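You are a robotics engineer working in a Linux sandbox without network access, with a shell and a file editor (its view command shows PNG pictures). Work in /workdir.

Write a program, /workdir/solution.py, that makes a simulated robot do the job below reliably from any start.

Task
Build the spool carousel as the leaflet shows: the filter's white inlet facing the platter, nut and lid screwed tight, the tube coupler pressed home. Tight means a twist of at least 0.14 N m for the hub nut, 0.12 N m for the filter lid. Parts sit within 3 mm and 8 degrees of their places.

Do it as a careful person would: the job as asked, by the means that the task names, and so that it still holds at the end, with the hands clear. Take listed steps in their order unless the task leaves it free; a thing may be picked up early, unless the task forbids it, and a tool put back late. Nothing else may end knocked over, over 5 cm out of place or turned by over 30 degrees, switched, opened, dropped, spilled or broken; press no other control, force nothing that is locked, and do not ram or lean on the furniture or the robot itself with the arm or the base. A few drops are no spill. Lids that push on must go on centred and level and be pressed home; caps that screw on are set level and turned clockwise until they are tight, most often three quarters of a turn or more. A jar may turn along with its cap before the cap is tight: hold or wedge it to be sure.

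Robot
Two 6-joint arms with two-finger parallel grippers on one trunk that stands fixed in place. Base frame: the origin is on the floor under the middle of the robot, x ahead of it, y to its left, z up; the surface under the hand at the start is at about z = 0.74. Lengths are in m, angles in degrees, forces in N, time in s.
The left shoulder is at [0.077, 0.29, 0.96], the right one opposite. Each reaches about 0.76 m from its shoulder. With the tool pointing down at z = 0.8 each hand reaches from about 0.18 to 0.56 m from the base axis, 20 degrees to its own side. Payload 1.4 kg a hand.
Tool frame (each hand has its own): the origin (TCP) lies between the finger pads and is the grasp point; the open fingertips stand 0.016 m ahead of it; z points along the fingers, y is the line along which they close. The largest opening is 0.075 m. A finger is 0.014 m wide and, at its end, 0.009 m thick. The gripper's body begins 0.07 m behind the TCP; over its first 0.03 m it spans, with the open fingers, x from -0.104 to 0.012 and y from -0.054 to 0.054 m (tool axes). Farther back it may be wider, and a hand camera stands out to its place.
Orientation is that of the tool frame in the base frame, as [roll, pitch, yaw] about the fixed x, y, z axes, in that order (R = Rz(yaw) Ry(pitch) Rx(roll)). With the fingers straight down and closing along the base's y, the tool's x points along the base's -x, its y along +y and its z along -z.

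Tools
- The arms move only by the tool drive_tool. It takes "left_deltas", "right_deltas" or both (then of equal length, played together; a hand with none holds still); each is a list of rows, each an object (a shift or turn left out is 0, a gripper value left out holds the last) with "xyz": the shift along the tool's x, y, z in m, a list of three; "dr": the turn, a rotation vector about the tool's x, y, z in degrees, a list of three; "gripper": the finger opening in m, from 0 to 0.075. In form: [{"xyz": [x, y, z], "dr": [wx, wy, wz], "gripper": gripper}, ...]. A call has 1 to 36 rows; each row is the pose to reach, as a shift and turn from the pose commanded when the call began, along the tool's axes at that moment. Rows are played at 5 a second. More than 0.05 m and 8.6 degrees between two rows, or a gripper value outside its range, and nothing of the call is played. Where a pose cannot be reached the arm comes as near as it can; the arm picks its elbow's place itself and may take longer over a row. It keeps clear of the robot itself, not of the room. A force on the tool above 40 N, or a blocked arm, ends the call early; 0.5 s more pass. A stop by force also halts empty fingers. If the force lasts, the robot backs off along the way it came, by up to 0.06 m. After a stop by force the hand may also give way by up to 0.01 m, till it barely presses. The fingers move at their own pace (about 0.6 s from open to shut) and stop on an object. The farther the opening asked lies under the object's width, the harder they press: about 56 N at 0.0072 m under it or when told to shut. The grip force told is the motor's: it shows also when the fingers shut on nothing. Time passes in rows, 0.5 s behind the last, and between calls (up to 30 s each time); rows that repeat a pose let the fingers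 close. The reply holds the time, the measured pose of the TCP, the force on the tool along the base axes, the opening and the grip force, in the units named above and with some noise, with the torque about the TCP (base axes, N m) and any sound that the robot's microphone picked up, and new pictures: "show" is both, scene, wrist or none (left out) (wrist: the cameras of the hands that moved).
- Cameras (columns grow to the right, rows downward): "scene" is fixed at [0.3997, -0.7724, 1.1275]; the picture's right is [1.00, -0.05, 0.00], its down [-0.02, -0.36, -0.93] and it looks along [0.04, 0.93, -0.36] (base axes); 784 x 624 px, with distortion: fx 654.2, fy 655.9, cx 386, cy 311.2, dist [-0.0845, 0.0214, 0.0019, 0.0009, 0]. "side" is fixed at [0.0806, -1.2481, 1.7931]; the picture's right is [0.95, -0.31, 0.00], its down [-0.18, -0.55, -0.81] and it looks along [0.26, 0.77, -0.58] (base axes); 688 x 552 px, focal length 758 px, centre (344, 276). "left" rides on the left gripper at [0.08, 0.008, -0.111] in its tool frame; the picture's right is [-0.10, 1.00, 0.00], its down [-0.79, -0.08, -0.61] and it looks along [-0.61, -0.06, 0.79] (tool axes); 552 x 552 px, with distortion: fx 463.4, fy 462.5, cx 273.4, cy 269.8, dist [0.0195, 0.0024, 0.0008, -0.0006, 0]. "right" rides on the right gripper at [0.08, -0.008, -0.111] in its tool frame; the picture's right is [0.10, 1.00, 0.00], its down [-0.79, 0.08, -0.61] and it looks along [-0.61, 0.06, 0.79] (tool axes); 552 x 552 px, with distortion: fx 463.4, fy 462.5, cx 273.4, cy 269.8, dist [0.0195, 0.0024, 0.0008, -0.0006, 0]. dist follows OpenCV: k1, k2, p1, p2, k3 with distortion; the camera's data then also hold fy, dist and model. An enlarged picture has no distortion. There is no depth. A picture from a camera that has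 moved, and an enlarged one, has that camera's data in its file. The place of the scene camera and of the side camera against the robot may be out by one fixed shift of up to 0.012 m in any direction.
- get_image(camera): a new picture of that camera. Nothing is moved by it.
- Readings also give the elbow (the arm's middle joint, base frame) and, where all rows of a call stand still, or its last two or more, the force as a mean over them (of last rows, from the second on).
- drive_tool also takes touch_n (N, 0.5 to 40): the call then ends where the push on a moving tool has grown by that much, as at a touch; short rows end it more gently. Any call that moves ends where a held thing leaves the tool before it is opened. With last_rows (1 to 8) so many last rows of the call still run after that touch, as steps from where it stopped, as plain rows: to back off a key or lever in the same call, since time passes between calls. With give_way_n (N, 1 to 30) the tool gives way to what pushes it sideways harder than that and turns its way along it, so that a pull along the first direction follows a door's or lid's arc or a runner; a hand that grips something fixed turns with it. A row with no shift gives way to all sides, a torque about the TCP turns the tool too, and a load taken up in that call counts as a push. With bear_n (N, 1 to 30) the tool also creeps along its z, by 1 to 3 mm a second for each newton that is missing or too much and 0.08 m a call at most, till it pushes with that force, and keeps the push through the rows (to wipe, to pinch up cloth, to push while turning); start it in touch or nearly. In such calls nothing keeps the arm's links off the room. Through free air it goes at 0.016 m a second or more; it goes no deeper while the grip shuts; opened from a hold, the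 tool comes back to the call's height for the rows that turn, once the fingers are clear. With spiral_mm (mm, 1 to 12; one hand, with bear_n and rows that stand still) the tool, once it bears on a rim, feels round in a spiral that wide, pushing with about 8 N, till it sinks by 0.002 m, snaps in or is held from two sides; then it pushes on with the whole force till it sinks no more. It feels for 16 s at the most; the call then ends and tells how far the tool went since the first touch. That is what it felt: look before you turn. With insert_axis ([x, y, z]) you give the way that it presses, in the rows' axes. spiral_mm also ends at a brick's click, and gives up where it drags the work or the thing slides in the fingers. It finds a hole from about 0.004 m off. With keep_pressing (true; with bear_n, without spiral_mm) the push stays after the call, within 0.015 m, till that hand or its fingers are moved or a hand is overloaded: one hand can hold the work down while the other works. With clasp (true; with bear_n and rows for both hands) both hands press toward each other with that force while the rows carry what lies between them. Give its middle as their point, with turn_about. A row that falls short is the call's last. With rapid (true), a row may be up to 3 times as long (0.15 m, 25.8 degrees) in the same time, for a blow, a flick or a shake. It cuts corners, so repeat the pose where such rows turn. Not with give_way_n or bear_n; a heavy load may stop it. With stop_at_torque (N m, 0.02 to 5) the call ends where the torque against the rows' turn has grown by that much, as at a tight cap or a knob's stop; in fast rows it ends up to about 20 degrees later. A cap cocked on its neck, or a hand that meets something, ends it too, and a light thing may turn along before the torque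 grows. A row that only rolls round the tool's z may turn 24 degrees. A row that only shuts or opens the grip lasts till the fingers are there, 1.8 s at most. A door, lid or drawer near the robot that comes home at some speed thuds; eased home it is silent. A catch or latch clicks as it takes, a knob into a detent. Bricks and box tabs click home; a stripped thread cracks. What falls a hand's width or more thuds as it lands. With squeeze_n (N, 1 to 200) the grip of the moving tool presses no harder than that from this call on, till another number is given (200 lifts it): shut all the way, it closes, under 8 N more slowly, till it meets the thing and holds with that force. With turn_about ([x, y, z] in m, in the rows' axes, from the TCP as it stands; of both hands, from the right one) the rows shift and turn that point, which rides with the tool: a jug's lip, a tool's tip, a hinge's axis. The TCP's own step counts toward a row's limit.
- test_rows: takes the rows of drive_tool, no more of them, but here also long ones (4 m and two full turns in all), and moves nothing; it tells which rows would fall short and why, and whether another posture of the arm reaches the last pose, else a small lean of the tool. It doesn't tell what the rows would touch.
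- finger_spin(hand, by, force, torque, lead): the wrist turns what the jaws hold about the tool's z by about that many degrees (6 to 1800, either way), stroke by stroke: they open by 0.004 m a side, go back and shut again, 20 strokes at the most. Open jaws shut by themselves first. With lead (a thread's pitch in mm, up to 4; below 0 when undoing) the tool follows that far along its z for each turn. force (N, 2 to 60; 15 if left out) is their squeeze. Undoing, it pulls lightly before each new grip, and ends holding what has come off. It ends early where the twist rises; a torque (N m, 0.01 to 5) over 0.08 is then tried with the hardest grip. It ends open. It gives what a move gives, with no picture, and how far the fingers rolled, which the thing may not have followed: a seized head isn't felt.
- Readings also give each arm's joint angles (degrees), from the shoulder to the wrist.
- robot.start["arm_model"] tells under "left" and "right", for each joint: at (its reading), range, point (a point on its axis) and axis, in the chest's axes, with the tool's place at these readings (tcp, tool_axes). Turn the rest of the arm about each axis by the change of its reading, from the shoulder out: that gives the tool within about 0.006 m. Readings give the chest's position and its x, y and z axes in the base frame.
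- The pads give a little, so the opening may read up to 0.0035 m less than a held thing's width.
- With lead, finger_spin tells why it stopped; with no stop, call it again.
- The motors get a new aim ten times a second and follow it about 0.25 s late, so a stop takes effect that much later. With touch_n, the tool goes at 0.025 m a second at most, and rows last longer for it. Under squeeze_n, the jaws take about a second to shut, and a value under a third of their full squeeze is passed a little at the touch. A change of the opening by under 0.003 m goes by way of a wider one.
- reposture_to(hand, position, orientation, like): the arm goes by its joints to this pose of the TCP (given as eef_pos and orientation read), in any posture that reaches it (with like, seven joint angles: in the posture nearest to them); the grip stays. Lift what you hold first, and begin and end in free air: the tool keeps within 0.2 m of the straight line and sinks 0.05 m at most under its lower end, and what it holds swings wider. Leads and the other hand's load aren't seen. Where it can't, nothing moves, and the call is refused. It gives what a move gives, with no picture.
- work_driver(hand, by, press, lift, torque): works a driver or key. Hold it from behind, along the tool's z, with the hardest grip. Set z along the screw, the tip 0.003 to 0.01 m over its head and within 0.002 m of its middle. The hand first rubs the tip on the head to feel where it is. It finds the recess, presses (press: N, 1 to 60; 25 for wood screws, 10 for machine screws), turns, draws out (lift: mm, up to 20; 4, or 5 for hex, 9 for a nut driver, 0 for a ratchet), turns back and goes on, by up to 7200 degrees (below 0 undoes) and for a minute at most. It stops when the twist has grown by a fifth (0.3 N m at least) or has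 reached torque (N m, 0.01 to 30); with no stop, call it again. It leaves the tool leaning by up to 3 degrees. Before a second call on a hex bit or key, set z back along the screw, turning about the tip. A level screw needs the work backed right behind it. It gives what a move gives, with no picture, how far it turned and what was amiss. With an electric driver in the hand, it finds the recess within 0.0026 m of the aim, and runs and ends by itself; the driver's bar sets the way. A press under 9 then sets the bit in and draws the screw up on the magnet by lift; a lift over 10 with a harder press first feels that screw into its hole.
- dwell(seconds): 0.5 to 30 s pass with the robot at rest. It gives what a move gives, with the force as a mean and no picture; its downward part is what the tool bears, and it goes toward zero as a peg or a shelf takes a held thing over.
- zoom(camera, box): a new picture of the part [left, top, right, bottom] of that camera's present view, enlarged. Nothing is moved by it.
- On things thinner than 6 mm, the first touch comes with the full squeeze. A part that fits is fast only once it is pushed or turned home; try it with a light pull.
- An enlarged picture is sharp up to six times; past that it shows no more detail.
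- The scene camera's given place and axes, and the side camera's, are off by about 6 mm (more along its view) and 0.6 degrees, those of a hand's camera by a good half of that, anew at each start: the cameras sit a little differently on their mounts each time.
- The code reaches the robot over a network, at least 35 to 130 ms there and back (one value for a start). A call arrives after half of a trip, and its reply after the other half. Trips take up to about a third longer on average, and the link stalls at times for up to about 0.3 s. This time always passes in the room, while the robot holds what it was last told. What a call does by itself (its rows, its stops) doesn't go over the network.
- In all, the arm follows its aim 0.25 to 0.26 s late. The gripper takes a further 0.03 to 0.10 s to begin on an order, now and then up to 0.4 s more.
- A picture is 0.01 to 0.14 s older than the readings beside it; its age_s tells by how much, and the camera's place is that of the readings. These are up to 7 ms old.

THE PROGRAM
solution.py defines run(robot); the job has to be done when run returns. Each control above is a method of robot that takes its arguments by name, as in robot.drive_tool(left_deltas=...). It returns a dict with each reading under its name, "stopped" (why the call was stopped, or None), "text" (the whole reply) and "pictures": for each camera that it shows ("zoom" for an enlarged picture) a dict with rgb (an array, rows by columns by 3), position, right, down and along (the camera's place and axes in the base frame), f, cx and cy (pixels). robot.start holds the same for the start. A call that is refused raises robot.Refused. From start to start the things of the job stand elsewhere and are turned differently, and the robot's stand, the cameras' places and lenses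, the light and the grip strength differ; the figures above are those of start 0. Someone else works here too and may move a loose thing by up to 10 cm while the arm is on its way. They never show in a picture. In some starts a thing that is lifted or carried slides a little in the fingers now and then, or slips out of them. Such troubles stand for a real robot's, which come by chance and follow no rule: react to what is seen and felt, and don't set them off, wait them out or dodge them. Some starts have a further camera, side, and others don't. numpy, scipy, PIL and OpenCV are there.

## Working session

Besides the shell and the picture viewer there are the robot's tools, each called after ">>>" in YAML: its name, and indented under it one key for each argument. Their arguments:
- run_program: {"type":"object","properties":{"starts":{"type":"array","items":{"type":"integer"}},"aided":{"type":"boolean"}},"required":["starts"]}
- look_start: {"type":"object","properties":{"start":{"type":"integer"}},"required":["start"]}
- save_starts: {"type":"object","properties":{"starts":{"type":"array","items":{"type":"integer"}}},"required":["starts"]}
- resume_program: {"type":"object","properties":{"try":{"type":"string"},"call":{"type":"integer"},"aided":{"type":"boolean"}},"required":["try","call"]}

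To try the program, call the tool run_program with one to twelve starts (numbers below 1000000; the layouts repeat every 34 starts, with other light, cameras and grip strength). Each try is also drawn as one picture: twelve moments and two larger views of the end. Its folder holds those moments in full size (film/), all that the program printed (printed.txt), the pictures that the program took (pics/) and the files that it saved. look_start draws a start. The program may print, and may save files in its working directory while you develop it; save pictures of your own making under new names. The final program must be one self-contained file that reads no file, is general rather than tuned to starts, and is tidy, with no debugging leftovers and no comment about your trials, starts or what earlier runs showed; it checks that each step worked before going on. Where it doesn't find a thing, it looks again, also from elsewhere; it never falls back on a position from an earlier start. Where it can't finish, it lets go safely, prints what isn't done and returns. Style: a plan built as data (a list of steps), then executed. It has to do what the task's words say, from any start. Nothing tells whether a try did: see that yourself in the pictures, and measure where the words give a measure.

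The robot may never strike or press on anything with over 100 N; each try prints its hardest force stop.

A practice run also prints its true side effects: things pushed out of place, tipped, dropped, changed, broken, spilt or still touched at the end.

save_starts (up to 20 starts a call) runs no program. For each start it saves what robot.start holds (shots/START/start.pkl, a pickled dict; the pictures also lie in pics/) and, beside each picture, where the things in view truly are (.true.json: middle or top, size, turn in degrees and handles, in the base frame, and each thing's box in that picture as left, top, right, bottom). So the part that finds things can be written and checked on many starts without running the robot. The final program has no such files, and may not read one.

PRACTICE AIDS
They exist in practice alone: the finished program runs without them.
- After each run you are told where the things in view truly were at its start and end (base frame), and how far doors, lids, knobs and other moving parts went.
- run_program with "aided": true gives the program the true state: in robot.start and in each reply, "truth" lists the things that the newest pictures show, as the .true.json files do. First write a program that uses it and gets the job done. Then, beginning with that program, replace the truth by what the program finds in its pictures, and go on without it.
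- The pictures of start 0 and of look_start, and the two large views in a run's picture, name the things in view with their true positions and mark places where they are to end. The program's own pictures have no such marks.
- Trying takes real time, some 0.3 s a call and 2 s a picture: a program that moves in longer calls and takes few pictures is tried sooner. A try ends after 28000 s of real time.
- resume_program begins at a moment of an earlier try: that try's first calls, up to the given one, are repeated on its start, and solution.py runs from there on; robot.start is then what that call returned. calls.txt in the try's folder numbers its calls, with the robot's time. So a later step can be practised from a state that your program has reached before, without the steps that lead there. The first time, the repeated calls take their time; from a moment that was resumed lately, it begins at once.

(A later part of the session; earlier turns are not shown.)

```bash
cd /workdir; cat src/k_handling.py
```

```text
# ---------------------------------------------------------------------------------------------
# Taking parts up and setting them down
# ---------------------------------------------------------------------------------------------

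class Misfit(Trouble):
    """The load cannot go to its seat the way it is held."""


@dataclass(eq=False)
class Load:
    """A part in a hand. In the tool's frame, `held` is its pose as last seen and `expected` as known otherwise;
    `felt` tells that its height there has been found by touch, and `mishaps` how many it has been through."""
    arm: Arm
    part: Thing
    held: np.ndarray
    expected: np.ndarray
    width: float
    felt: bool = False
    mishaps: int = 0

    @property
    def spheres(self):
        dots = apply(self.held, self.part.shape.dots[::4])
        return np.c_[dots, np.full(len(dots), 2 * MM)]

    @property
    def gone(self):
        return self.arm.width < self.width - 0.005

    def update(self):
        self.part.pose = self.arm.pose @ self.held

    def feel(self):
        """Checks that the part is still in the fingers."""
        self.update()
        if self.gone:
            raise Trouble(f'the {self.part.kind} slipped out of the fingers')

    def height(self, T):
        """How far the part is above where it would be with the tool at T."""
        return self.arm.error(T, self.held[:3, 3])[2]

    def push(self, path, force):
        """Moves along a path, at the height at which the part is now, while pushing it down."""
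        push, height = -UP * force, self.height(path[0])
        torque = np.cross(path[-1][:3, :3] @ self.held[:3, 3], push)
        self.arm.follow([raised(T, height) for T in path], hold=1, free=False, wrench=np.r_[push, torque])
        self.part.fast |= 'snap' in str(self.arm.reply.get('heard'))


class Handler(Bench):
    """Takes parts up, carries them and sets them down."""

    def __init__(self, robot, plan):
        super().__init__(robot, plan)
        self.load, self.tried = None, []

    def choose(self, part, seat, arms, near=None):
        """The (cost, arm, grasp) that best takes a part to a seat; `near` is a tool pose to keep to."""
        table, options = grasps(part, self.besides(part)), []
        for arm, end in product(arms, either_end(part)):
            poses, room = part.pose @ end @ table, self.room(arm, part)
            costs = taking_effort(arm, part.kind, poses, room)
            rows = np.isfinite(costs).any(1)
            if part.kind == 'ball':
                costs += putting_effort(arm, part.kind, grasps(part, []), seat, room).min()
            else:
                costs[rows] += best_turned(putting_effort(arm, part.kind, table[rows], seat, room), seat.turns)
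            for tried_arm, T in self.tried:
                if tried_arm is arm and np.linalg.norm(T[:3, 3] - part.middle) < 0.05:
                    costs += 3 * np.exp(-4 * unlike(poses, T) ** 2)
            change = 0 if near is None else 3 * np.minimum(unlike(poses, near), 0.5)
            best = np.unravel_index((costs + change).argmin(), costs.shape)
            options.append((costs[best], arm, end @ table[best]))
        return min(options, key=lambda option: option[0])

    def over(self, arm, part, grasp, gap):
        """The tool's pose for a grasp, raised till the fingertips are `gap` above the part and what it sits on."""
        T = part.pose @ grasp
        return above(arm, T, self.top_at(part.pose, 0.01) + gap - apply(T, FINGERTIPS)[:, 2].min())

    def top_at(self, T, radius):
        """The height of the highest thing that stands within some radius of a pose."""
        return max((t.top for t in self.things if apart(t.pose, T) < radius and t.kind not in ('leaflet', 'tray')), default=TABLE)

    def approach(self, part, seat, arm, grasp):
        """Brings the open fingers just over a part. Gives the grasp, now chosen from close by, that takes it to a seat."""
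        opening = KINDS[part.kind].opening
        T, room = self.over(arm, part, grasp, 0.025), self.room(arm)
        lookouts = [above(arm, T, height) for height in np.arange(0, 0.1, 0.01)]
        self.go(arm, lookouts[(room.clearance(lookouts, hull(WIDE_OPEN)) > 0.012).argmax()], WIDE_OPEN)
        self.track_around(arm.look(), part.middle)
        for reach in (0.01, 0.003):
            self.locate(arm, part, reach)
            cost, _, grasp = self.choose(part, seat, [arm], arm.goal)
            log('  grasp', f'{cost:.2f}', tool_text(part.pose @ grasp))  #DEV
            if cost == np.inf:
                raise Trouble(f'there is no room to take the {part.kind}')
            if arm.width > opening + 0.003:
                arm.grip(opening)
            T = self.over(arm, part, grasp, 0.006)
            change = difference(T, arm.goal)
            if np.linalg.norm(change[3:]) > 12 * DEG:
                self.go(arm, T, show=False)
            elif np.linalg.norm(change[:3]) > 3 * MM or np.linalg.norm(change[3:]) > 3 * DEG:
                arm.glide(T, 0.015, hold=1)
        return grasp

    def seize(self, part, seat, arm, grasp):
        """Shuts the fingers on a part, in such a way that it can go to a seat."""
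        try:
            kind, grasp = KINDS[part.kind], self.approach(part, seat, arm, grasp)
        finally:
            T = part.pose @ grasp
            self.tried.append((arm, T))
        for tolerance in (3, 4, 5):
            arm.descend(T, 1.2 * MM, PAD)
            log('  down', arm.error(T, PAD) / MM, 'q3 %.0f' % (arm.q[2] / DEG))  #DEV
            if np.linalg.norm(arm.error(T, PAD)[:2]) > tolerance * MM:
                continue
            before = arm.pose
            arm.grip(0, squeeze_n=kind.squeeze)
            log('  shut', f'{arm.width / MM:.1f}', arm.reading('gripper_force'), arm.error(T, PAD) / MM)  #DEV
            gripped = -4 < arm.width / MM - kind.width < 1.5
            if gripped and arm.error(T, PAD)[2] < kind.slack * MM:
                held = inv(nudged(before, difference(arm.pose, before) * 0.7)) @ part.pose @ either_end(part)[int(grasp[2, 2] > 0)]
                held = pose(swing(held[:3, 2], held[:3, 2] * [1, 0, 1]) @ held[:3, :3], held[:3, 3] * [1, 0, 1])
                self.load = Load(arm, part, held, held, arm.width)
                return
            arm.grip(kind.opening)
            if not gripped:
                break
        raise Trouble(f'the fingers did not get hold of the {part.kind}')

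    def lift(self):
        arm = self.load.arm
        arm.follow([above(arm, arm.goal, 0.035 * t) for t in eased(3)], hold=1, free=False)
        self.load.feel()

    def sight_load(self, view):
        """Measures how the load sits in the fingers; it may have slid or tipped in them."""
        load = self.load
        load.update()
        part, shape, across = load.part, load.part.shape, unit(view.tool[:3, 1] * [1, 1, 0])
        others, expected = in_the_way(view, shape, part.pose, self.besides(part)), view.tool @ load.expected
        axes, pad = np.kron(np.eye(2), np.c_[np.cross(across, UP), across, UP]), apply(view.tool, PAD)
        freedom = lever(expected[:3, 3] - pad) @ axes * np.repeat([MM, DEG], 3)
        firm, loose = (freedom * np.square(spread) @ freedom.T for spread in ([0.8, 0.4, 0.6, 0.6, 1.5, 3], [2.5, 0.4, 4, 1, 6, 4]))
        tried = [slide(view, shape, part.pose @ spin(turn), 0.003, others) for turn in shape.turns if abs(turn) < 7 * DEG]
        fit = fit_edges([view], shape, max(tried, key=lambda pair: pair[1])[0], firm, 1.2 * MM, others, expected)
        moved = np.linalg.norm(fit.pose[:3, 3] - expected[:3, 3]) > 2.5 * MM
        log('  held', f'{fit.share:.2f} {fit.seen:.0f}', step_text(fit.pose, expected, axes))  #DEV
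        if moved or fit.share < 0.8:
            if part.kind == 'post':
                shifts = [axes[:3, :3] @ [ahead * MM, 0, -sink * MM] for ahead, sink in product(range(-6, 7, 3), range(-6, 13, 2))]
                slid = fit_rod(view, shape, expected, shifts, loose, others, 0.04 if load.felt else 0.008)
            else:
                guesses = [nudged(pose(p=pad), axes @ [ahead * MM, 0, -sink * MM, 0, tilt * DEG, 0]) @ shifted(expected, -pad)
                           for ahead, sink, tilt in product((-5, 0, 5), (-4, 0, 4, 8, 12), (-10, 0, 10))]
                slid = best_fit(view, shape, [slide(view, shape, T, 0.003, others) for T in guesses], loose, others, expected)
            log('  slid', f'{slid.share:.2f} {slid.seen:.0f}', step_text(slid.pose, expected, axes))  #DEV
            if slid.share > max(0.45, fit.share + (-0.02 if moved else 0.08)):
                fit, load.expected = slid, inv(view.tool) @ slid.pose
        if part.kind == 'housing' and (turned := best_turn(view, shape, fit, firm, others, 39)) is not fit:
            log('  slid', f'{turned.share:.2f} {turned.seen:.0f}', step_text(turned.pose, expected, axes), 'TURNED')  #DEV
            fit, load.expected = turned, inv(view.tool) @ turned.pose
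        show(view, f'held {part.kind} {fit.share:.2f}', [(shape, fit.pose, others)])  #DEV
        if fit.share < 0.3:
            raise Misfit(f'the {part.kind} does not sit in the fingers as it should')
        load.held, part.pose = inv(view.tool) @ fit.pose, fit.pose

    def carry(self, seat):
        """Carries the load over a seat. Gives the turn about the seat's axis with which it is to go in."""
        load = self.load
        arm, part, turns = load.arm, load.part, np.array([spin(yaw * DEG) for yaw in YAWS])
        room = self.room(arm, part)
        if part.kind == 'ball':
            table, middle = grasps(Thing('ball', seat.pose), []), part.shape.middle
            R = table[:, 0][putting_effort(arm, 'ball', table, seat, room).min(1).argmin()][:3, :3].T
            load.held = load.expected = pose(R, apply(load.held, middle) - R @ middle)
        costs = putting_effort(arm, part.kind, turns @ inv(load.held), replace(seat, drop=seat.drop + 1.5 * MM), room)
        costs[YAWS % seat.turns > 0] = np.inf
        if costs.min() == np.inf:
            raise Misfit(f'there is no room to put the {part.kind} down')
        turn = turns[costs.argmin()]
        nearby = [t.top for t in self.built if apart(t.pose, seat.pose) < 0.06]
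        height = max([seat.entry + HOVER] + [top + 0.008 - seat.pose[2, 3] for top in nearby])
        T = above(arm, seat.pose @ turn @ inv(load.held), height)
        log('  put', f'{costs.min():.2f}', tool_text(T))  #DEV
        self.go(arm, T, load=load)
        load.feel()
        return turn

    def release(self):
        """Lets go of the load, opening as far as there is room and not so far as to jam, and lifts the hand clear of it."""
        load, self.load = self.load, None
        arm, part = load.arm, load.part
        load.update()
        room, openings = self.room(arm, part), np.minimum((KINDS[part.kind].width + np.array([20, 14, 8])) * MM, WIDE_OPEN)
        gaps = np.array([room.clearance(arm.pose, hull(opening))[0] for opening in openings])
        opening = openings[(gaps > min(4 * MM, gaps[-1] - 0.5 * MM)).argmax()]
        arm.grip(opening)
        if arm.width < opening - 1.5 * MM:
            log('  JAMMED', opening, arm.width)  #DEV
            arm.grip((arm.width + load.width) / 2)
        self.withdraw(arm, self.top_at(part.pose, 0.01))

    def withdraw(self, arm, height):
        """Lifts a hand straight up till its fingertips are above some height."""
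        T = arm.pose
        rise = max(height + 0.012 - apply(T, [0, 0, 0.016])[2], 0.005)
        arm.follow([above(arm, T, rise * t) for t in eased(rise / 0.012)], hold=2, show=True)

    def free_seats(self, part):
        """Some free places on the table, among the other parts, where a part may be set down."""
        points = level_grid(0.02, bounds=((0.24, 0.58), (-0.36, 0.42))).reshape(-1, 3)
        points = points[(points[:, :2] @ self.area.equations[:, :2].T + self.area.equations[:, 2]).max(1) < 0.02]
        boxes = [box for t in self.besides(part) if t.kind != 'leaflet' for box in footprints(t.shape, t.pose)]
        gaps = Room(boxes + self.clutter, self.all('leaflet')[0].pose, self.wall).distance(points) - part.shape.radius
        merit = np.minimum(gaps, 0.03 + 1.4 * part.shape.middle[2]) - 0.1 * np.linalg.norm(points[:, :2] - [0.38, 0], axis=1)
        seats = []
        for i in np.argsort(-merit):
            if gaps[i] > 0.012 and len(seats) < 6 and all(np.linalg.norm(points[i] - s.pose[:3, 3]) > 0.07 for s in seats):
                seats.append(Seat(pose(p=points[i])))
        return seats

    def set_down(self, seat):
        """Sets the load down on the table."""
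        load = self.load
        arm, part = load.arm, load.part
        turn = self.carry(seat)
        with suppress(Misfit):
            self.sight_load(arm.zoom(part.middle, part.shape.size + 0.01))
        T = seat.pose @ turn @ inv(load.held)
        arm.glide(raised(T, 0.005), 0.01, hold=1)
        arm.glide(raised(T, -0.002), 0.003, hold=1, free=False)
        self.release()
        part.pose = shifted(seat.pose @ turn, (part.pose[:3, 3] - seat.pose[:3, 3]) * [1, 1, 0])

    def put_aside(self):
        """Sets the load down on any free place that the hand gets to."""
        for seat in self.free_seats(self.load.part):
            with suppress(Misfit):
                return self.set_down(seat)
        raise Trouble(f'there is no free place for the {self.load.part.kind}')

    def ways(self, part, seat):
        """The (cost, arm, grasp, part, place) of each way to begin: directly, or by setting the part or a tall neighbour elsewhere."""
        tall = [t for t in self.besides(part, *self.built) if t.kind == 'post' and min(apart(t.pose, T) for T in (part.pose, seat.pose)) < 0.16]
        options = [(*self.choose(part, seat, self.arms), part, seat)]
        for mover in [part] + tall:
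            was, places = mover.pose, self.free_seats(mover)
            if mover is part and (seat.turns == 360 or not part.upright):
                rest = shifted(was, -np.r_[part.middle[:2], floor_under(part.middle, self.things)])
                turned = [Seat(place.pose @ spin(turn * DEG) @ rest, 360) for place in places for turn in range(0, 360, 45)]
                places = turned if part.upright else places + turned
            for place in places:
                cost, arm, grasp = self.choose(mover, place, self.arms)
                if cost < options[0][0]:
                    mover.pose = place.pose
                    cost = 0.4 * cost + self.choose(part, seat, self.arms)[0] + {'washer': 10, 'post': 3}.get(mover.kind, 2)
                    mover.pose = was
                    options.append((cost, arm, grasp, mover, place))
        return options

    def fetch(self, kind, seat):
        """Picks up a part for a seat; where that is awkward or out of reach, after a detour."""
        for _ in range(4):
            best = min(((*self.choose(part, seat, self.arms), part, seat) for part in self.loose(kind)), key=lambda option: option[0])
            if best[0] > AWKWARD:
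                self.scrutinize(best[3])
                best = min(self.ways(best[3], seat), key=lambda option: option[0])
            cost, arm, grasp, part, place = best
            log(part.kind, arm.name, f'{cost:.2f}', tool_text(part.pose @ grasp), f'VIA {place.pose[:2, 3]}' * (place is not seat))  #DEV
            if cost == np.inf:
                raise Trouble(f'the {kind} is out of reach')
            self.seize(part, place, arm, grasp)
            self.lift()
            if place is seat:
                return
            self.set_down(place)
        raise Trouble(f'the {kind} could not be brought within reach')
```

```bash
cd /workdir; cat src/m_fitting.py src/n_plan.py
```

```text
# ---------------------------------------------------------------------------------------------
# Fitting parts
# ---------------------------------------------------------------------------------------------

GIVE = 0.25 * MM
ATTEMPTS = 12


@dataclass(frozen=True, eq=False)
class Step:
    """One part of the leaflet: it goes to `seat` in the frame of the part `onto`.

    entry and drop: how far above the seat, in mm, it begins to engage and the fingers let go of it;
    turns: it may be turned by multiples of so many degrees; press: how hard, at the most, it is pressed home, in N;
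    snaps or thread: what makes it fast.
    """
    kind: str
    onto: str
    seat: np.ndarray
    entry: float
    drop: float = 0.0
    turns: int = 10
    press: float = 0.0
    snaps: bool = False
    thread: Thread = None


class Fitter(Handler):
    """Puts parts in their places on the base."""

    def __init__(self, robot, plan):
        super().__init__(robot, plan)
        self.plan, self.mishaps = plan, (Trouble, robot.Refused, ValueError)

    @property
    def left(self):
        """The steps that are still to be done."""
        return self.plan[len(self.built[1:]):]

    def seat(self, step):
        """The seat of a step's part, as things stand now."""
        return Seat(self.onto(step).pose @ step.seat, step.turns, step.entry * MM, step.drop * MM, 90 * bool(step.thread))

    def onto(self, step):
        return next(t for t in self.built if t.kind == step.onto)

    # Lining up

    def sight_base(self, view, *enlarged):
        """Brings the base's pose up to date from pictures taken in one place; if it has been moved, it is looked for."""
        base = self.base
        others = in_the_way(view, base.shape, base.pose, self.besides(base))
        level = on_table(base.pose)
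        spread = [3 * MM, 3 * MM, 0.8 * MM, 0.2 * DEG, 0.2 * DEG, 2 * DEG]
        fit = fit_edges([view], base.shape, level, spread, 2 * MM, others)
        if fit.share < 0.7:
            fits = [fit_edges([view], base.shape, slide(view, base.shape, level, 0.012, others)[0], spread, 3 * MM, others), fit]
            fit = max(fits, key=lambda fit: fit.share)
        show(view, f'base {fit.share:.2f}', [(base.shape, fit.pose, others)])  #DEV
        log('  base', f'{fit.share:.2f} {fit.seen:.0f}', step_text(fit.pose, base.pose), f'z {(fit.pose[2, 3] - TABLE) / MM:.1f}')  #DEV
        if fit.seen < 25:
            return
        if fit.share < 0.45:
            self.seek_base(self.working)
            raise Trouble('the base was not where it had been')
        if enlarged:
            wide = fit  #DEV
            fit = fit_edges([view, *enlarged], base.shape, fit.pose, spread, 0.6 * MM, others, level)
            log('  close', f'{fit.share:.2f} {fit.seen:.0f}', step_text(fit.pose, wide.pose))  #DEV
        self.shift(base, fit.pose)

    def seek_base(self, arm):
        """Looks for the base, first from where the hand is and then from higher up."""
        base, load = self.base, self.load
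        on_top = [(part.shape, inv(base.pose) @ part.pose) for part in self.built[1:]]
        for view in self.looks(arm, base.middle, 6, (0.3, 0.38), load):
            carried = [(load.part.shape, arm.pose @ load.held)] if load else []
            fit = find_pushed_base(view, on_table(base.pose), lambda B: carried + [(shape, B @ local) for shape, local in on_top])
            log('  base found', f'{fit.share:.2f} {fit.seen:.0f}', step_text(fit.pose, base.pose))  #DEV
            if fit.share > 0.62 and fit.seen > 60:
                self.shift(base, on_table(fit.pose))
                return

    def sight_built(self, part, view=None):
        """Brings up to date the pose of a part on the base, which may have turned, from an enlarged picture."""
        fit = self.measure(self.working, part, spread=[1 * MM, 1 * MM, 0.2 * MM, 0.3 * DEG, 0.3 * DEG, 5 * DEG], reach=0.002, view=view)
        if fit:
            self.shift(part, fit.pose)

    def line_up(self, step, turn):
        """Measures the load and its seat afresh. Gives the tool's pose that puts it in the seat."""
        load, onto = self.load, self.onto(step)
        arm, part = load.arm, load.part
        load.feel()
        wide, entry = arm.look(), raised(self.seat(step).pose, step.entry * MM)[:3, 3]
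        view = arm.zoom((part.middle + entry) / 2, part.shape.size + np.linalg.norm(part.middle - entry) / 2 + 0.006)
        self.sight_load(view)
        self.sight_base(wide, view)
        if onto is not self.base:
            self.sight_built(onto, None if onto.shape.size > 0.05 else view)
        seat = self.seat(step).pose @ turn
        if step.turns == 10:
            seat = seat @ spin(heading(inv(seat) @ part.pose))
        return seat @ inv(load.held)

    # Putting in

    def insert(self, step):
        """Puts the load in its seat. A miss tells how high it sits in the fingers, which pictures tell less well."""
        load, entry = self.load, step.entry * MM
        arm = load.arm
        if step.drop and step.kind != 'ball':
            tips = apply(inv(load.held), FINGERTIPS)[:, 2].min() / MM
            step = replace(step, drop=step.drop + max(KINDS[step.kind].tips - tips, 0))
        turn = self.carry(self.seat(step))
        for _ in range(5):
            T = self.line_up(step, turn)
            arm.descend(raised(T, entry + 5 * MM), 1.2 * MM, load.held[:3, 3])
            log('  settled', arm.error(T, load.held[:3, 3]) / MM)  #DEV
            T = self.line_up(step, turn)
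            log('  before', arm.error(T, load.held[:3, 3]) / MM, 'q3 %.0f' % (arm.q[2] / DEG))  #DEV
            load.part.wound = 0
            self.lower(step, T)
            if self.fasten(step, T):
                return
            log('  MISS')  #DEV
            excess, sight = entry - 0.5 * MM - load.height(T), unit(arm.camera[:3, 3] - load.held[:3, 3])
            if abs(excess) < max(5 * MM, load.part.shape.height / 7):
                load.expected = load.held = shifted(load.held, 0.7 * excess * sight / max(arm.pose[2, :3] @ sight, 0.5))
                load.felt = True
            self.back_out(step, T)
        raise Misfit(f'the {step.kind} does not go in')

    def back_out(self, step, T):
        arm = self.load.arm
        arm.goal = arm.pose
        arm.glide(above(arm, arm.pose, step.entry * MM + 0.014 - self.load.height(T)), 0.008, hold=2, free=False, show=True)

    def sink(self, T, height, pace):
        """Lowers the load to some height above its seat. Tells whether it got there."""
        load = self.load
        load.arm.glide(raised(T, height), pace, hold=2, free=False)
        log(f'  sunk to {height / MM:.0f}:', load.arm.error(T, load.held[:3, 3]) / MM, load.arm.reading('wrist_force'), sound(load.arm))  #DEV
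        return load.height(T) < height + 2.5 * MM

    def lower(self, step, T):
        """Lowers the load slowly through the mouth of its seat and, if it goes in, the rest of the way."""
        first = step.entry - 8 if step.thread else step.entry / 2 if step.snaps else max(step.entry - 6, step.drop)
        if self.sink(T, first * MM, 0.003) and first > step.drop and not (step.thread or step.snaps):
            self.sink(T, step.drop * MM, 0.008)

    def fasten(self, step, T):
        """Brings a load that is in the mouth of its seat home. Tells whether it is far enough in to be let go."""
        load = self.load
        if step.thread:
            return self.screw(step.thread, T)
        if step.press:
            return self.press_home(step, T)
        if step.drop + 2.5 < load.height(T) / MM < step.entry - 4:
            self.press(T, 7)
            self.sink(T, step.drop * MM, 0.004)
        return load.height(T) < max(step.entry - 7, step.drop + (4.5 if step.kind == 'ball' else 2.5)) * MM

    def press_home(self, step, T):
        """Presses the load into its seat. While it sticks in the mouth of a deep one, it is rocked to and fro."""
        load = self.load
        for tilt in (0,) if step.snaps else (0, 3, -3, 6, -6):
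            if load.height(T) < max(step.entry - 1.5, 8) * MM:
                self.press(T @ load.held @ pose(rot(load.held[1, :3] * tilt * DEG)) @ inv(load.held), step.press)
                if load.part.fast or load.height(T) < step.entry / 3 * MM:
                    return True
        return False

    def press(self, T, force):
        """Presses the load down harder and harder, up to some force, till it is down or has snapped in. Then eases off."""
        load = self.load
        for push in range(3, int(force) + 1, 4):
            snapped = load.part.fast
            if load.height(T) < -5 * MM - push * GIVE:
                raise Misfit(f'nothing bears the {load.part.kind}')
            load.push([T], push)
            log('  press', push, load.arm.error(T, load.held[:3, 3]) / MM, load.arm.reading('wrist_force'), sound(load.arm))  #DEV
            if snapped or push > 7 and not load.part.fast and load.height(T) < -3 * MM:
                break
        load.push([T], 0)
        log('  eased', load.arm.error(T, load.held[:3, 3]) / MM)  #DEV

    def screw(self, thread, T):
        """Screws the load tight. If it jams early or never gets tight, it is screwed off again."""
        load = self.load
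        for force in (6, 3):
            load.push([T], force)
            log('  bear', force, load.arm.error(T, load.held[:3, 3]) / MM)  #DEV
        if load.height(T) > (thread.length + 3.5) * MM:
            return False
        try:
            winder = Winder(load, thread, T, self.room(load.arm, load.part))
            if winder.tighten() and load.part.wound > 0.6 * thread.angle:
                load.part.fast = True
                winder.relax()
            else:
                winder.undo()
        except self.mishaps:
            self.release()
            raise
        return load.part.fast

    # Checking

    def examine(self, step, part):
        """Looks for a part in its seat, if need be from several sides. Takes its pose and tells whether it is there."""
        arm = self.working if apart(self.working.pose, part.pose) < 0.08 else self.nearest_first(part.middle)[0]
        rises = [0] if part.kind == 'ball' else [0, 3, 7, 12]
        spread = [0.6 * MM, 0.6 * MM, (max(rises) + 0.1) * MM, 2 * DEG, 2 * DEG, 10 * DEG]
        part.pose = self.seated(step, part.pose)
        for view in self.looks(arm, part.middle, 3, (0.18, 0.22)):
            self.built.append(part)
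            try:
                self.sight_base(view)
                if part.kind == 'ball':
                    self.sight_built(self.onto(step))
            finally:
                self.built.remove(part)
            view = arm.zoom(part.middle + UP * 0.004, part.shape.size + 0.014)
            fit = self.measure(arm, part, [raised(part.pose, rise * MM) for rise in rises], spread, 0.002, view, 0.4)
            if fit:
                part.pose = raised(self.seated(step, fit.pose), fit.pose[2, 3] - part.pose[2, 3])
                return True
        return False

    def seated(self, step, T):
        """The pose of a step's part in its seat, turned as it is at T."""
        seat = self.seat(step).pose
        return seat @ spin(heading(inv(seat) @ T))

    def in_seat(self, step, part):
        """Tells whether a part is thought to be in its seat, the right way round, if not all the way down."""
        seat = self.seat(step).pose
        turn = wrap(heading(inv(seat) @ part.pose), step.turns * DEG)
        return part.wound > 0 or part.upright and apart(part.pose, seat) < 4 * MM and abs(turn) < 20 * DEG

    def inspect(self, step, part):
        """Checks that a part that has been let go is in its seat. Tells whether it is all the way down."""
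        if not self.examine(step, part) and not part.fast:
            self.lose(part)
            raise Trouble(f'the {part.kind} did not stay in its place')
        return part.fast or part.pose[2, 3] - self.seat(step).pose[2, 3] < (3.5 + step.drop / 2) * MM

    def refasten(self, step, part):
        """Takes hold of a part that is in its seat but not home, and brings it there."""
        self.seize(part, self.seat(step), *self.choose(part, self.seat(step), self.arms)[1:])
        T = self.seated(step, part.pose) @ inv(self.load.held)
        if not self.fasten(step, T):
            self.back_out(step, T)
            self.insert(step)

    # Carrying out a step

    def attempt(self, step):
        """Goes on with a step from wherever its part is: on the table, in the hand or already in its seat."""
        if self.load is None and step.kind in self.missing():
            self.seek(step)
        part = next((t for t in self.loose(step.kind) if self.in_seat(step, t)), None)
        if self.load is None and part is None:
            self.fetch(step.kind, self.seat(step))
        if self.load and not self.load.part.fast:
            self.insert(step)
        elif self.load is None and not part.fast and (not self.inspect(step, part) or step.press or step.thread):
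            self.refasten(step, part)
        if self.load:
            part = self.load.part
            self.load.feel()
            self.release()
        if not self.inspect(step, part) or not self.in_seat(step, part):
            raise Trouble(f'the {part.kind} does not sit right')
        if step.snaps and not part.fast and len(self.tried) < 3:
            raise Trouble(f'the {part.kind} has not snapped in')
        part.pose = self.seated(step, part.pose)
        self.built.append(part)
        self.tried = []

    def seek(self, step):
        """Looks for a part that is missing: on the table, unless another of its kind is at hand, and then in its seat."""
        if not self.loose(step.kind):
            self.recover(step.kind, self.base.middle)
        part = Thing(step.kind, self.seat(step).pose)
        if step.kind in self.missing() and self.examine(step, part):
            self.things.append(part)
        if not self.loose(step.kind):
            raise Trouble(f'the {step.kind} is not to be seen')

    def recheck(self):
        """Looks whether the part that was fitted last still sits right; if not, its step is left to be done again."""
        if self.built[1:] and not self.built[-1].fast:
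            part = self.built.pop()
            if self.inspect(self.left[0], part):
                self.built.append(part)

    def regain(self, step, mishap):
        """Sets things right after a mishap, so that a step can be attempted again."""
        arm, load = self.working, self.load
        if arm is None:
            return
        arm.take(arm.robot.dwell(seconds=1.0))
        if load is None:
            self.withdraw(arm, self.top_at(arm.pose, 0.04))
        elif load.gone:
            self.release()
            in_seat = load.part.kind == step.kind and apart(load.part.pose, self.seat(step).pose) < 0.03
            if not (in_seat and self.examine(step, load.part)):
                self.lose(load.part)
        elif not load.part.fast:
            load.mishaps += 1
            if load.mishaps > 2 or isinstance(mishap, Misfit) or load.part.kind != step.kind:
                self.put_aside()
                self.recheck()

    def build(self):
        """Carries out the plan, step by step. After a mishap a step is attempted again, up to ATTEMPTS times."""
        mishap, failures = None, Counter()
        while self.left:
            step = self.left[0]
            try:
                if mishap:
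                    self.regain(step, mishap)
                log('STEP', self.left[0].kind, 't', max(arm.reply['t'] for arm in self.arms))  #DEV
                self.attempt(self.left[0])
                mishap = None
            except self.mishaps as error:
                log('TROUBLE', error if isinstance(error, Trouble) else traceback.format_exc())  #DEV
                mishap = error
                failures[step] += 1
                if failures[step] == ATTEMPTS:
                    raise

    def finish(self):
        """Sets down whatever is still held, and takes the hand away."""
        with suppress(*self.mishaps):
            if self.load and not self.load.gone and not self.load.part.fast:
                self.put_aside()
        with suppress(*self.mishaps):
            if self.load:
                self.release()
        with suppress(*self.mishaps):
            if self.working:
                self.park(self.working)


# ---------------------------------------------------------------------------------------------
# The plan
# ---------------------------------------------------------------------------------------------

PLAN = [
    Step('cage', 'base', at(z=6), entry=61),
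    *[Step('ball', 'cage', at(turn=pocket) @ at(42), entry=4, drop=4) for pocket in range(0, 360, 60)],
    Step('platter', 'base', at(z=25), entry=42),
    Step('adapter', 'platter', at(z=4), entry=22),
    Step('bearing', 'base', at(z=44), entry=23, drop=5.7),
    Step('washer', 'base', at(z=51), entry=16, drop=6.5),
    Step('nut', 'base', at(z=53), entry=14, thread=Thread(length=8, pitch=1.25, twist=0.14)),
    Step('post', 'base', at(120, 0, 6), entry=20, turns=90, press=11),
    Step('housing', 'base', at(120, 0, 72), entry=14, turns=360, press=11),
    Step('felt', 'housing', at(z=18), entry=20, drop=12),
    Step('lid', 'housing', at(z=32), entry=6, thread=Thread(length=3, pitch=1.5, twist=0.12, play=6)),
    Step('coupler', 'lid', at(z=6.7), entry=6, press=27, snaps=True),
]


def run(robot):
    fitter = Fitter(robot, PLAN)
    try:
        fitter.prepare()
        fitter.build()
    except fitter.mishaps as mishap:
        print(f'Stopped: {mishap}.')
    finally:
        fitter.finish()
    print('Not fitted: ' + ', '.join(step.kind for step in fitter.left) + '.' if fitter.left else 'The carousel is built.')
```

```bash
cd /workdir; cat dev/lib.py dev/an49.py dev/sum.sh; sed -n 1,40p dev/an47.py; cat dev/ed.py dev/build.py
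```

```text
"""loads the src files into one namespace (development only)"""
import glob,os,sys,pickle,time
sys.path.insert(0,'/workdir/tmp')
from montage import montage
for _f in sorted(glob.glob(os.environ.get('SRC','/workdir/src')+'/[a-y]_*.py')):
    exec(compile(open(_f).read(),_f,'exec'),globals())
np.set_printoptions(precision=2,suppress=True,linewidth=190)
def overlay(view,items,sc=1.0,box=None,r=1):
    im=cv2.resize(view.rgb[:,:,::-1].copy(),None,fx=sc,fy=sc,interpolation=cv2.INTER_CUBIC)
    for k,it in enumerate(items):
        shape,T=it[:2];P,D,w=outline(view,shape,T,it[2] if len(it)>2 else ())
        if len(P)==0: continue
        for p,x in zip(view.project(apply(T,P)),w):
            cv2.circle(im,tuple(int(round(v*8)) for v in (p+.5)*sc-.5),8*r,[(0,0,255),(255,0,255),(0,255,0)][k%3] if x>.9 else (255,128,0),-1,cv2.LINE_AA,3)
    if box is not None:
        c=(view.project(box[0])*sc).astype(int);h=int(box[1]/view.pixel_size(box[0])*sc)
        im=cv2.getRectSubPix(im,(2*h,2*h),tuple(map(float,c)));im=cv2.resize(im,(box[2],box[2]),interpolation=cv2.INTER_AREA)
    return im
from harness import *
def load_run(run):
    """calibrated arms and all wrist views of a run"""
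    out=pickle.load(open(f'/workdir/runs/{run}/out.pkl','rb'));R=Replay(run)
    A={h:Arm(R,h,s) for h,s in(('left',1),('right',-1))}
    for h,a in A.items(): a.mount=out[h]['mount'];a.white=out[h]['white'];a.adjust(out[h]['errors'])
    V={}
    for i,(nm,kw,r) in enumerate(read(run)):
        if nm in('drive_tool','reposture_to') and isinstance(r,dict):
            h=kw.get('hand') or ('left' if 'left_deltas' in kw else 'right');a=A[h];a.take(r)
            if h in r['pictures']: V[i]=a.look();V[i].who=h
    for h,a in A.items():
        balance_white(a,[v for v in V.values() if v.who==h][:8])
    for i,v in V.items(): V[i]=A[v.who].view(*v.source);V[i].who=v.who
    return out,A,V
import json,re
NAMES={'ball cage':'cage','spool platter':'platter','ball bearing':'bearing','brass washer':'washer','filter post':'post','hub adapter':'adapter','filter housing':'housing','hub nut':'nut','felt wiper':'felt','steel ball':'ball','carousel base':'base'}
def truth(run,base):
    """true start poses, carried into the frame in which the base is at `base`"""
    s=int(re.search(r'start(\d+)',run).group(1))%34
    th=json.load(open(f'/workdir/shots/{s}/pics/000_scene.true.json'))['things']
    P=[(NAMES.get(t['name'],t['name']),pose(rot(UP*t['yaw']*DEG),[*t['centre'][:2],t['foot_top_z'][0]]),t) for t in th]
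    G=base@inv(P[0][1]@at(-34))
    return [(n,G@T,t) for n,T,t in P[1:]]
def mosaic(V,h=0,xr=(.8,.1),yr=(.62,-.62),px=.001):
    X,Y=np.meshgrid(np.arange(*xr,-px),np.arange(*yr,-px),indexing='ij');P=np.stack([X,Y,0*X+TABLE+h],-1)
    acc=np.zeros(P.shape);best=np.zeros(X.shape)
    for v in V:
        uv=v.project(P);ok=cv2.resize(v.shows(P[::5,::5].reshape(-1,3)).reshape(P[::5,::5].shape[:2]).astype(np.uint8),X.shape[::-1],interpolation=cv2.INTER_NEAREST)>0
        w=ok/(.1+np.linalg.norm(P[...,:2]-v.eye[:2],axis=-1));m=w>best;best[m]=w[m];acc[m]=v.sample(v.balanced,uv)[m]
    return np.clip(acc[:,:,::-1]*1.1,0,255).astype(np.uint8)
def shots(run,match):
    """(entry, view) for the debug pictures of a run whose text matches"""
    f=open(f'/workdir/runs/{run}/fits.pkl','rb');E=[]
    while True:
        try:E.append(pickle.load(f))
        except EOFError:break
    E=[e for e in E if re.search(match,e['text'])];want={e['n'] for e in E}|{e['n']-1 for e in E};pics={};n=-1
    for nm,kw,r in read(run,False):
        if isinstance(r,dict):
            n+=1
            if n in want: pics[n]=r['pictures']
    for e in E:
        wide=e['text'].startswith('base')
        c=[p for k in(e['n'],e['n']-1) for nm,p in pics.get(k,{}).items() if (nm!='zoom')==wide]
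        if not c: continue
        p=dict(c[0],rgb=cv2.imdecode(c[0]['rgb'],1))
        v=View(p,e['place'],[(Hand(e['opening']),e['tool']),(SHELF,np.eye(4))],e.get('white',(.85,.87,.78)));v.tool=e['tool'];v.source=(p,None,None,e['opening'])
        k,T,ot=e['poses'][0];e.update(kind=k,T=T,others=[(SHAPES[a],b) for a,b in ot]);yield e,v
def log(*a): print(*a)
def show(*a): pass
def side_look(*a): pass
def step_text(T,T0,axes=None):
    d=difference(T,T0);d=d if axes is None else axes.T@d
    return '(%.1f %.1f %.1f | %.1f %.1f %.1f)'%(*d[:3]/MM,*d[3:]/DEG)
def tool_text(T): return 'at %.0f %.0f %.0f yaw %.0f pitch %.0f'%(*T[:3,3]/MM,bearing(T[:3,1])/DEG-90,-np.arctan2(T[2,0],-T[2,2])/DEG)
class _U(pickle.Unpickler):
    def persistent_load(s,k): return None if k=='robot' else globals()[k]
def state(run,step):
    """the bench as it was at a checkpoint"""
    t=[float(re.search(r' t ([\d.]+)',l).group(1)) for l in open(f'/workdir/runs/{run}/log.txt') if f'CHECKPOINT step {step} ' in l][0]
    F=sorted(glob.glob('/workdir/state/%.2f_*'%t),key=lambda f:abs(os.path.getmtime(f)-os.path.getmtime(f'/workdir/runs/{run}/log.txt')))
    if len(F)>1:
        keys={'%.2f_%.4f_%.4f'%(r['t'],r['left_eef_pos'][0],r['right_eef_pos'][0]) for nm,kw,r in read(run,False) if nm=='dwell'};F=[f for f in F if os.path.basename(f)[:-4] in keys]
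    return _U(open(F[0],'rb')).load()[0]
import traceback
def sound(a): return ''
def step_text(T,T0,axes=None):
    d=difference(T,T0);d=d if axes is None else axes.T@d
    return '(%.1f %.1f %.1f | %.1f %.1f %.1f)'%(*d[:3]/MM,*d[3:]/DEG)
from an47 import *
def like2(view,T,others,r=6,k=1):
    count, facing = np.arange(150), view.place[:3, :3].T
    points = polar(np.sqrt(count / 150) * r * MM, count * 2.4, 0.0)[:, None] + polar(0.25 * MM, np.arange(6) * 60 * DEG, 0.0)
    m=apply(T, SHAPES['ball'].middle)
    points = m+9.5*MM*unit(unit(view.eye-m)+k*UP) + points @ facing
    seen = view.shows(points[:, 0], others)
    return np.median(view.sample(view.image, view.project(points))[seen].std(1).mean(1)) / 7.8 if seen.sum() > 30 else 0.0
R=[];N=[]
for d,v,ot in data():
    s0,l0=map(float,d['text'].split()[1:])
    row=[s0,likeness(v,'ball',d['T'],ot)]+[like2(v,d['T'],ot,r,k) for r,k in((5.5,0),(5.5,1),(5,1),(4.5,1))]
    if l0<.8: print(d['run'],d['n'],np.array(row))
    if l0>.3: R.append(row)
print(np.percentile(R,[0,2,10,50],axis=0))
# empty pockets
for run in ('030_start27','030_start2','030_start31','029_start25'):
    for e,v in shots(run,'^cage'):
        if e['T'][2,3]<TABLE+.004: continue
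        balls=[T for s,T in e['others'] if s is SHAPES['ball']]
        for a in range(0,360,60):
            T=e['T']@at(turn=a)@at(42)
            if min([apart(T,B) for B in balls]+[1])>.02 and v.shows(apply(T,SHAPES['ball'].dots),e['others']).mean()>.8:
                N.append([likeness(v,'ball',T,e['others'])]+[like2(v,T,e['others'],r,k) for r,k in((5.5,0),(5.5,1),(5,1),(4.5,1))])
print(len(N),np.percentile(N,[50,90,98,100],axis=0))
#!/bin/bash
# sum.sh RUN : troubles, misses and detours of each try
for d in runs/$1_start*; do echo "== $d $(tail -1 $d/log.txt | cut -c1-40)"; awk '/STEP/{s=$3} /TROUBLE|MISS|VIA|CRASH|base found|Error| slid /{if($0!~/ slid /||0)print "  "s": "substr($0,1,130)}' $d/log.txt | head -${2:-14}; done
from lib import *
def data():
    for f in sorted(glob.glob('/workdir/tmp/balls*.pkl')):
        for d in pickle.load(open(f,'rb')):
            p=dict(d['p'],rgb=cv2.imdecode(d['p']['rgb'],1))
            v=View(p,d['place'],[(Hand(d['opening']),d['tool']),(SHELF,np.eye(4))],d['white']);v.tool=d['tool']
            yield d,v,[(SHAPES[a],b) for a,b in d['others']]
if __name__=='__main__':
  shape=SHAPES['ball'];R=[]
  for d,v,ot in data():
    s0,l0=map(float,d['text'].split()[1:])
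    if l0<.3: continue
    v.confine(shape);T=d['T'];ray=unit(apply(T,shape.middle)-v.eye)
    C=np.diag([2*MM]*3+[.001]*3)**2;C[:3,:3]+=np.outer(ray,ray)*(8*MM)**2
    tried=[pair for k in (-5,0,5,10) for pair in slides(v,shape,shifted(T,ray*k*MM),.004,ot,3)]
    fits=[fit_edges([v],shape,G,C,1*MM,ot) for G,_ in sorted(tried,key=lambda p:-p[1])[:6]]
    f=max(fits,key=lambda f:f.share);e=f.pose[:3,3]-T[:3,3]
    reach=min(np.hypot(T[0,3]-.06,T[1,3]-y) for y in(.3,-.3))
    R.append((s0,f.share,e@ray/MM,np.linalg.norm(e-ray*(e@ray))/MM,reach,np.linalg.norm(apply(T,shape.middle)-v.eye)))
    if s0<.5 or f.share<.5: print(d['run'],d['n'],np.array(R[-1]))
  R=np.array(R);print(np.percentile(R,[2,10,50,90,98],axis=0))
  for lo,hi in((0,.35),(.35,.45),(.45,.52),(.52,.7)):
    m=(R[:,4]>lo)&(R[:,4]<=hi);print(lo,hi,m.sum(),R[m].mean(0),R[m,2].std())
def edit(p,*pairs):
    p='/workdir/'+p;s=open(p).read()
    for a,b in pairs:
        assert s.count(a)==1,(p,a,s.count(a))
        s=s.replace(a,b)
    open(p,'w').write(s)
"""build.py [tail.py] : development build with a tail;  build.py final : the clean single file"""
import glob,sys,re
src=''.join(open(f).read() for f in sorted(glob.glob('/workdir/src/[a-y]_*.py')))
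if sys.argv[1]=='final':
    out=''.join(l for l in src.splitlines(True) if '#DEV' not in l)
else:
    out=src+"\nimport sys,pickle,time\nsys.path.insert(0,'/workdir/dev')\nfrom harness import *\nnp.set_printoptions(precision=2,suppress=True,linewidth=190)\n"+open('/workdir/dev/tail.py').read()+open('/workdir/dev/'+sys.argv[1]).read()
open('/workdir/solution.py','w').write(out)
```

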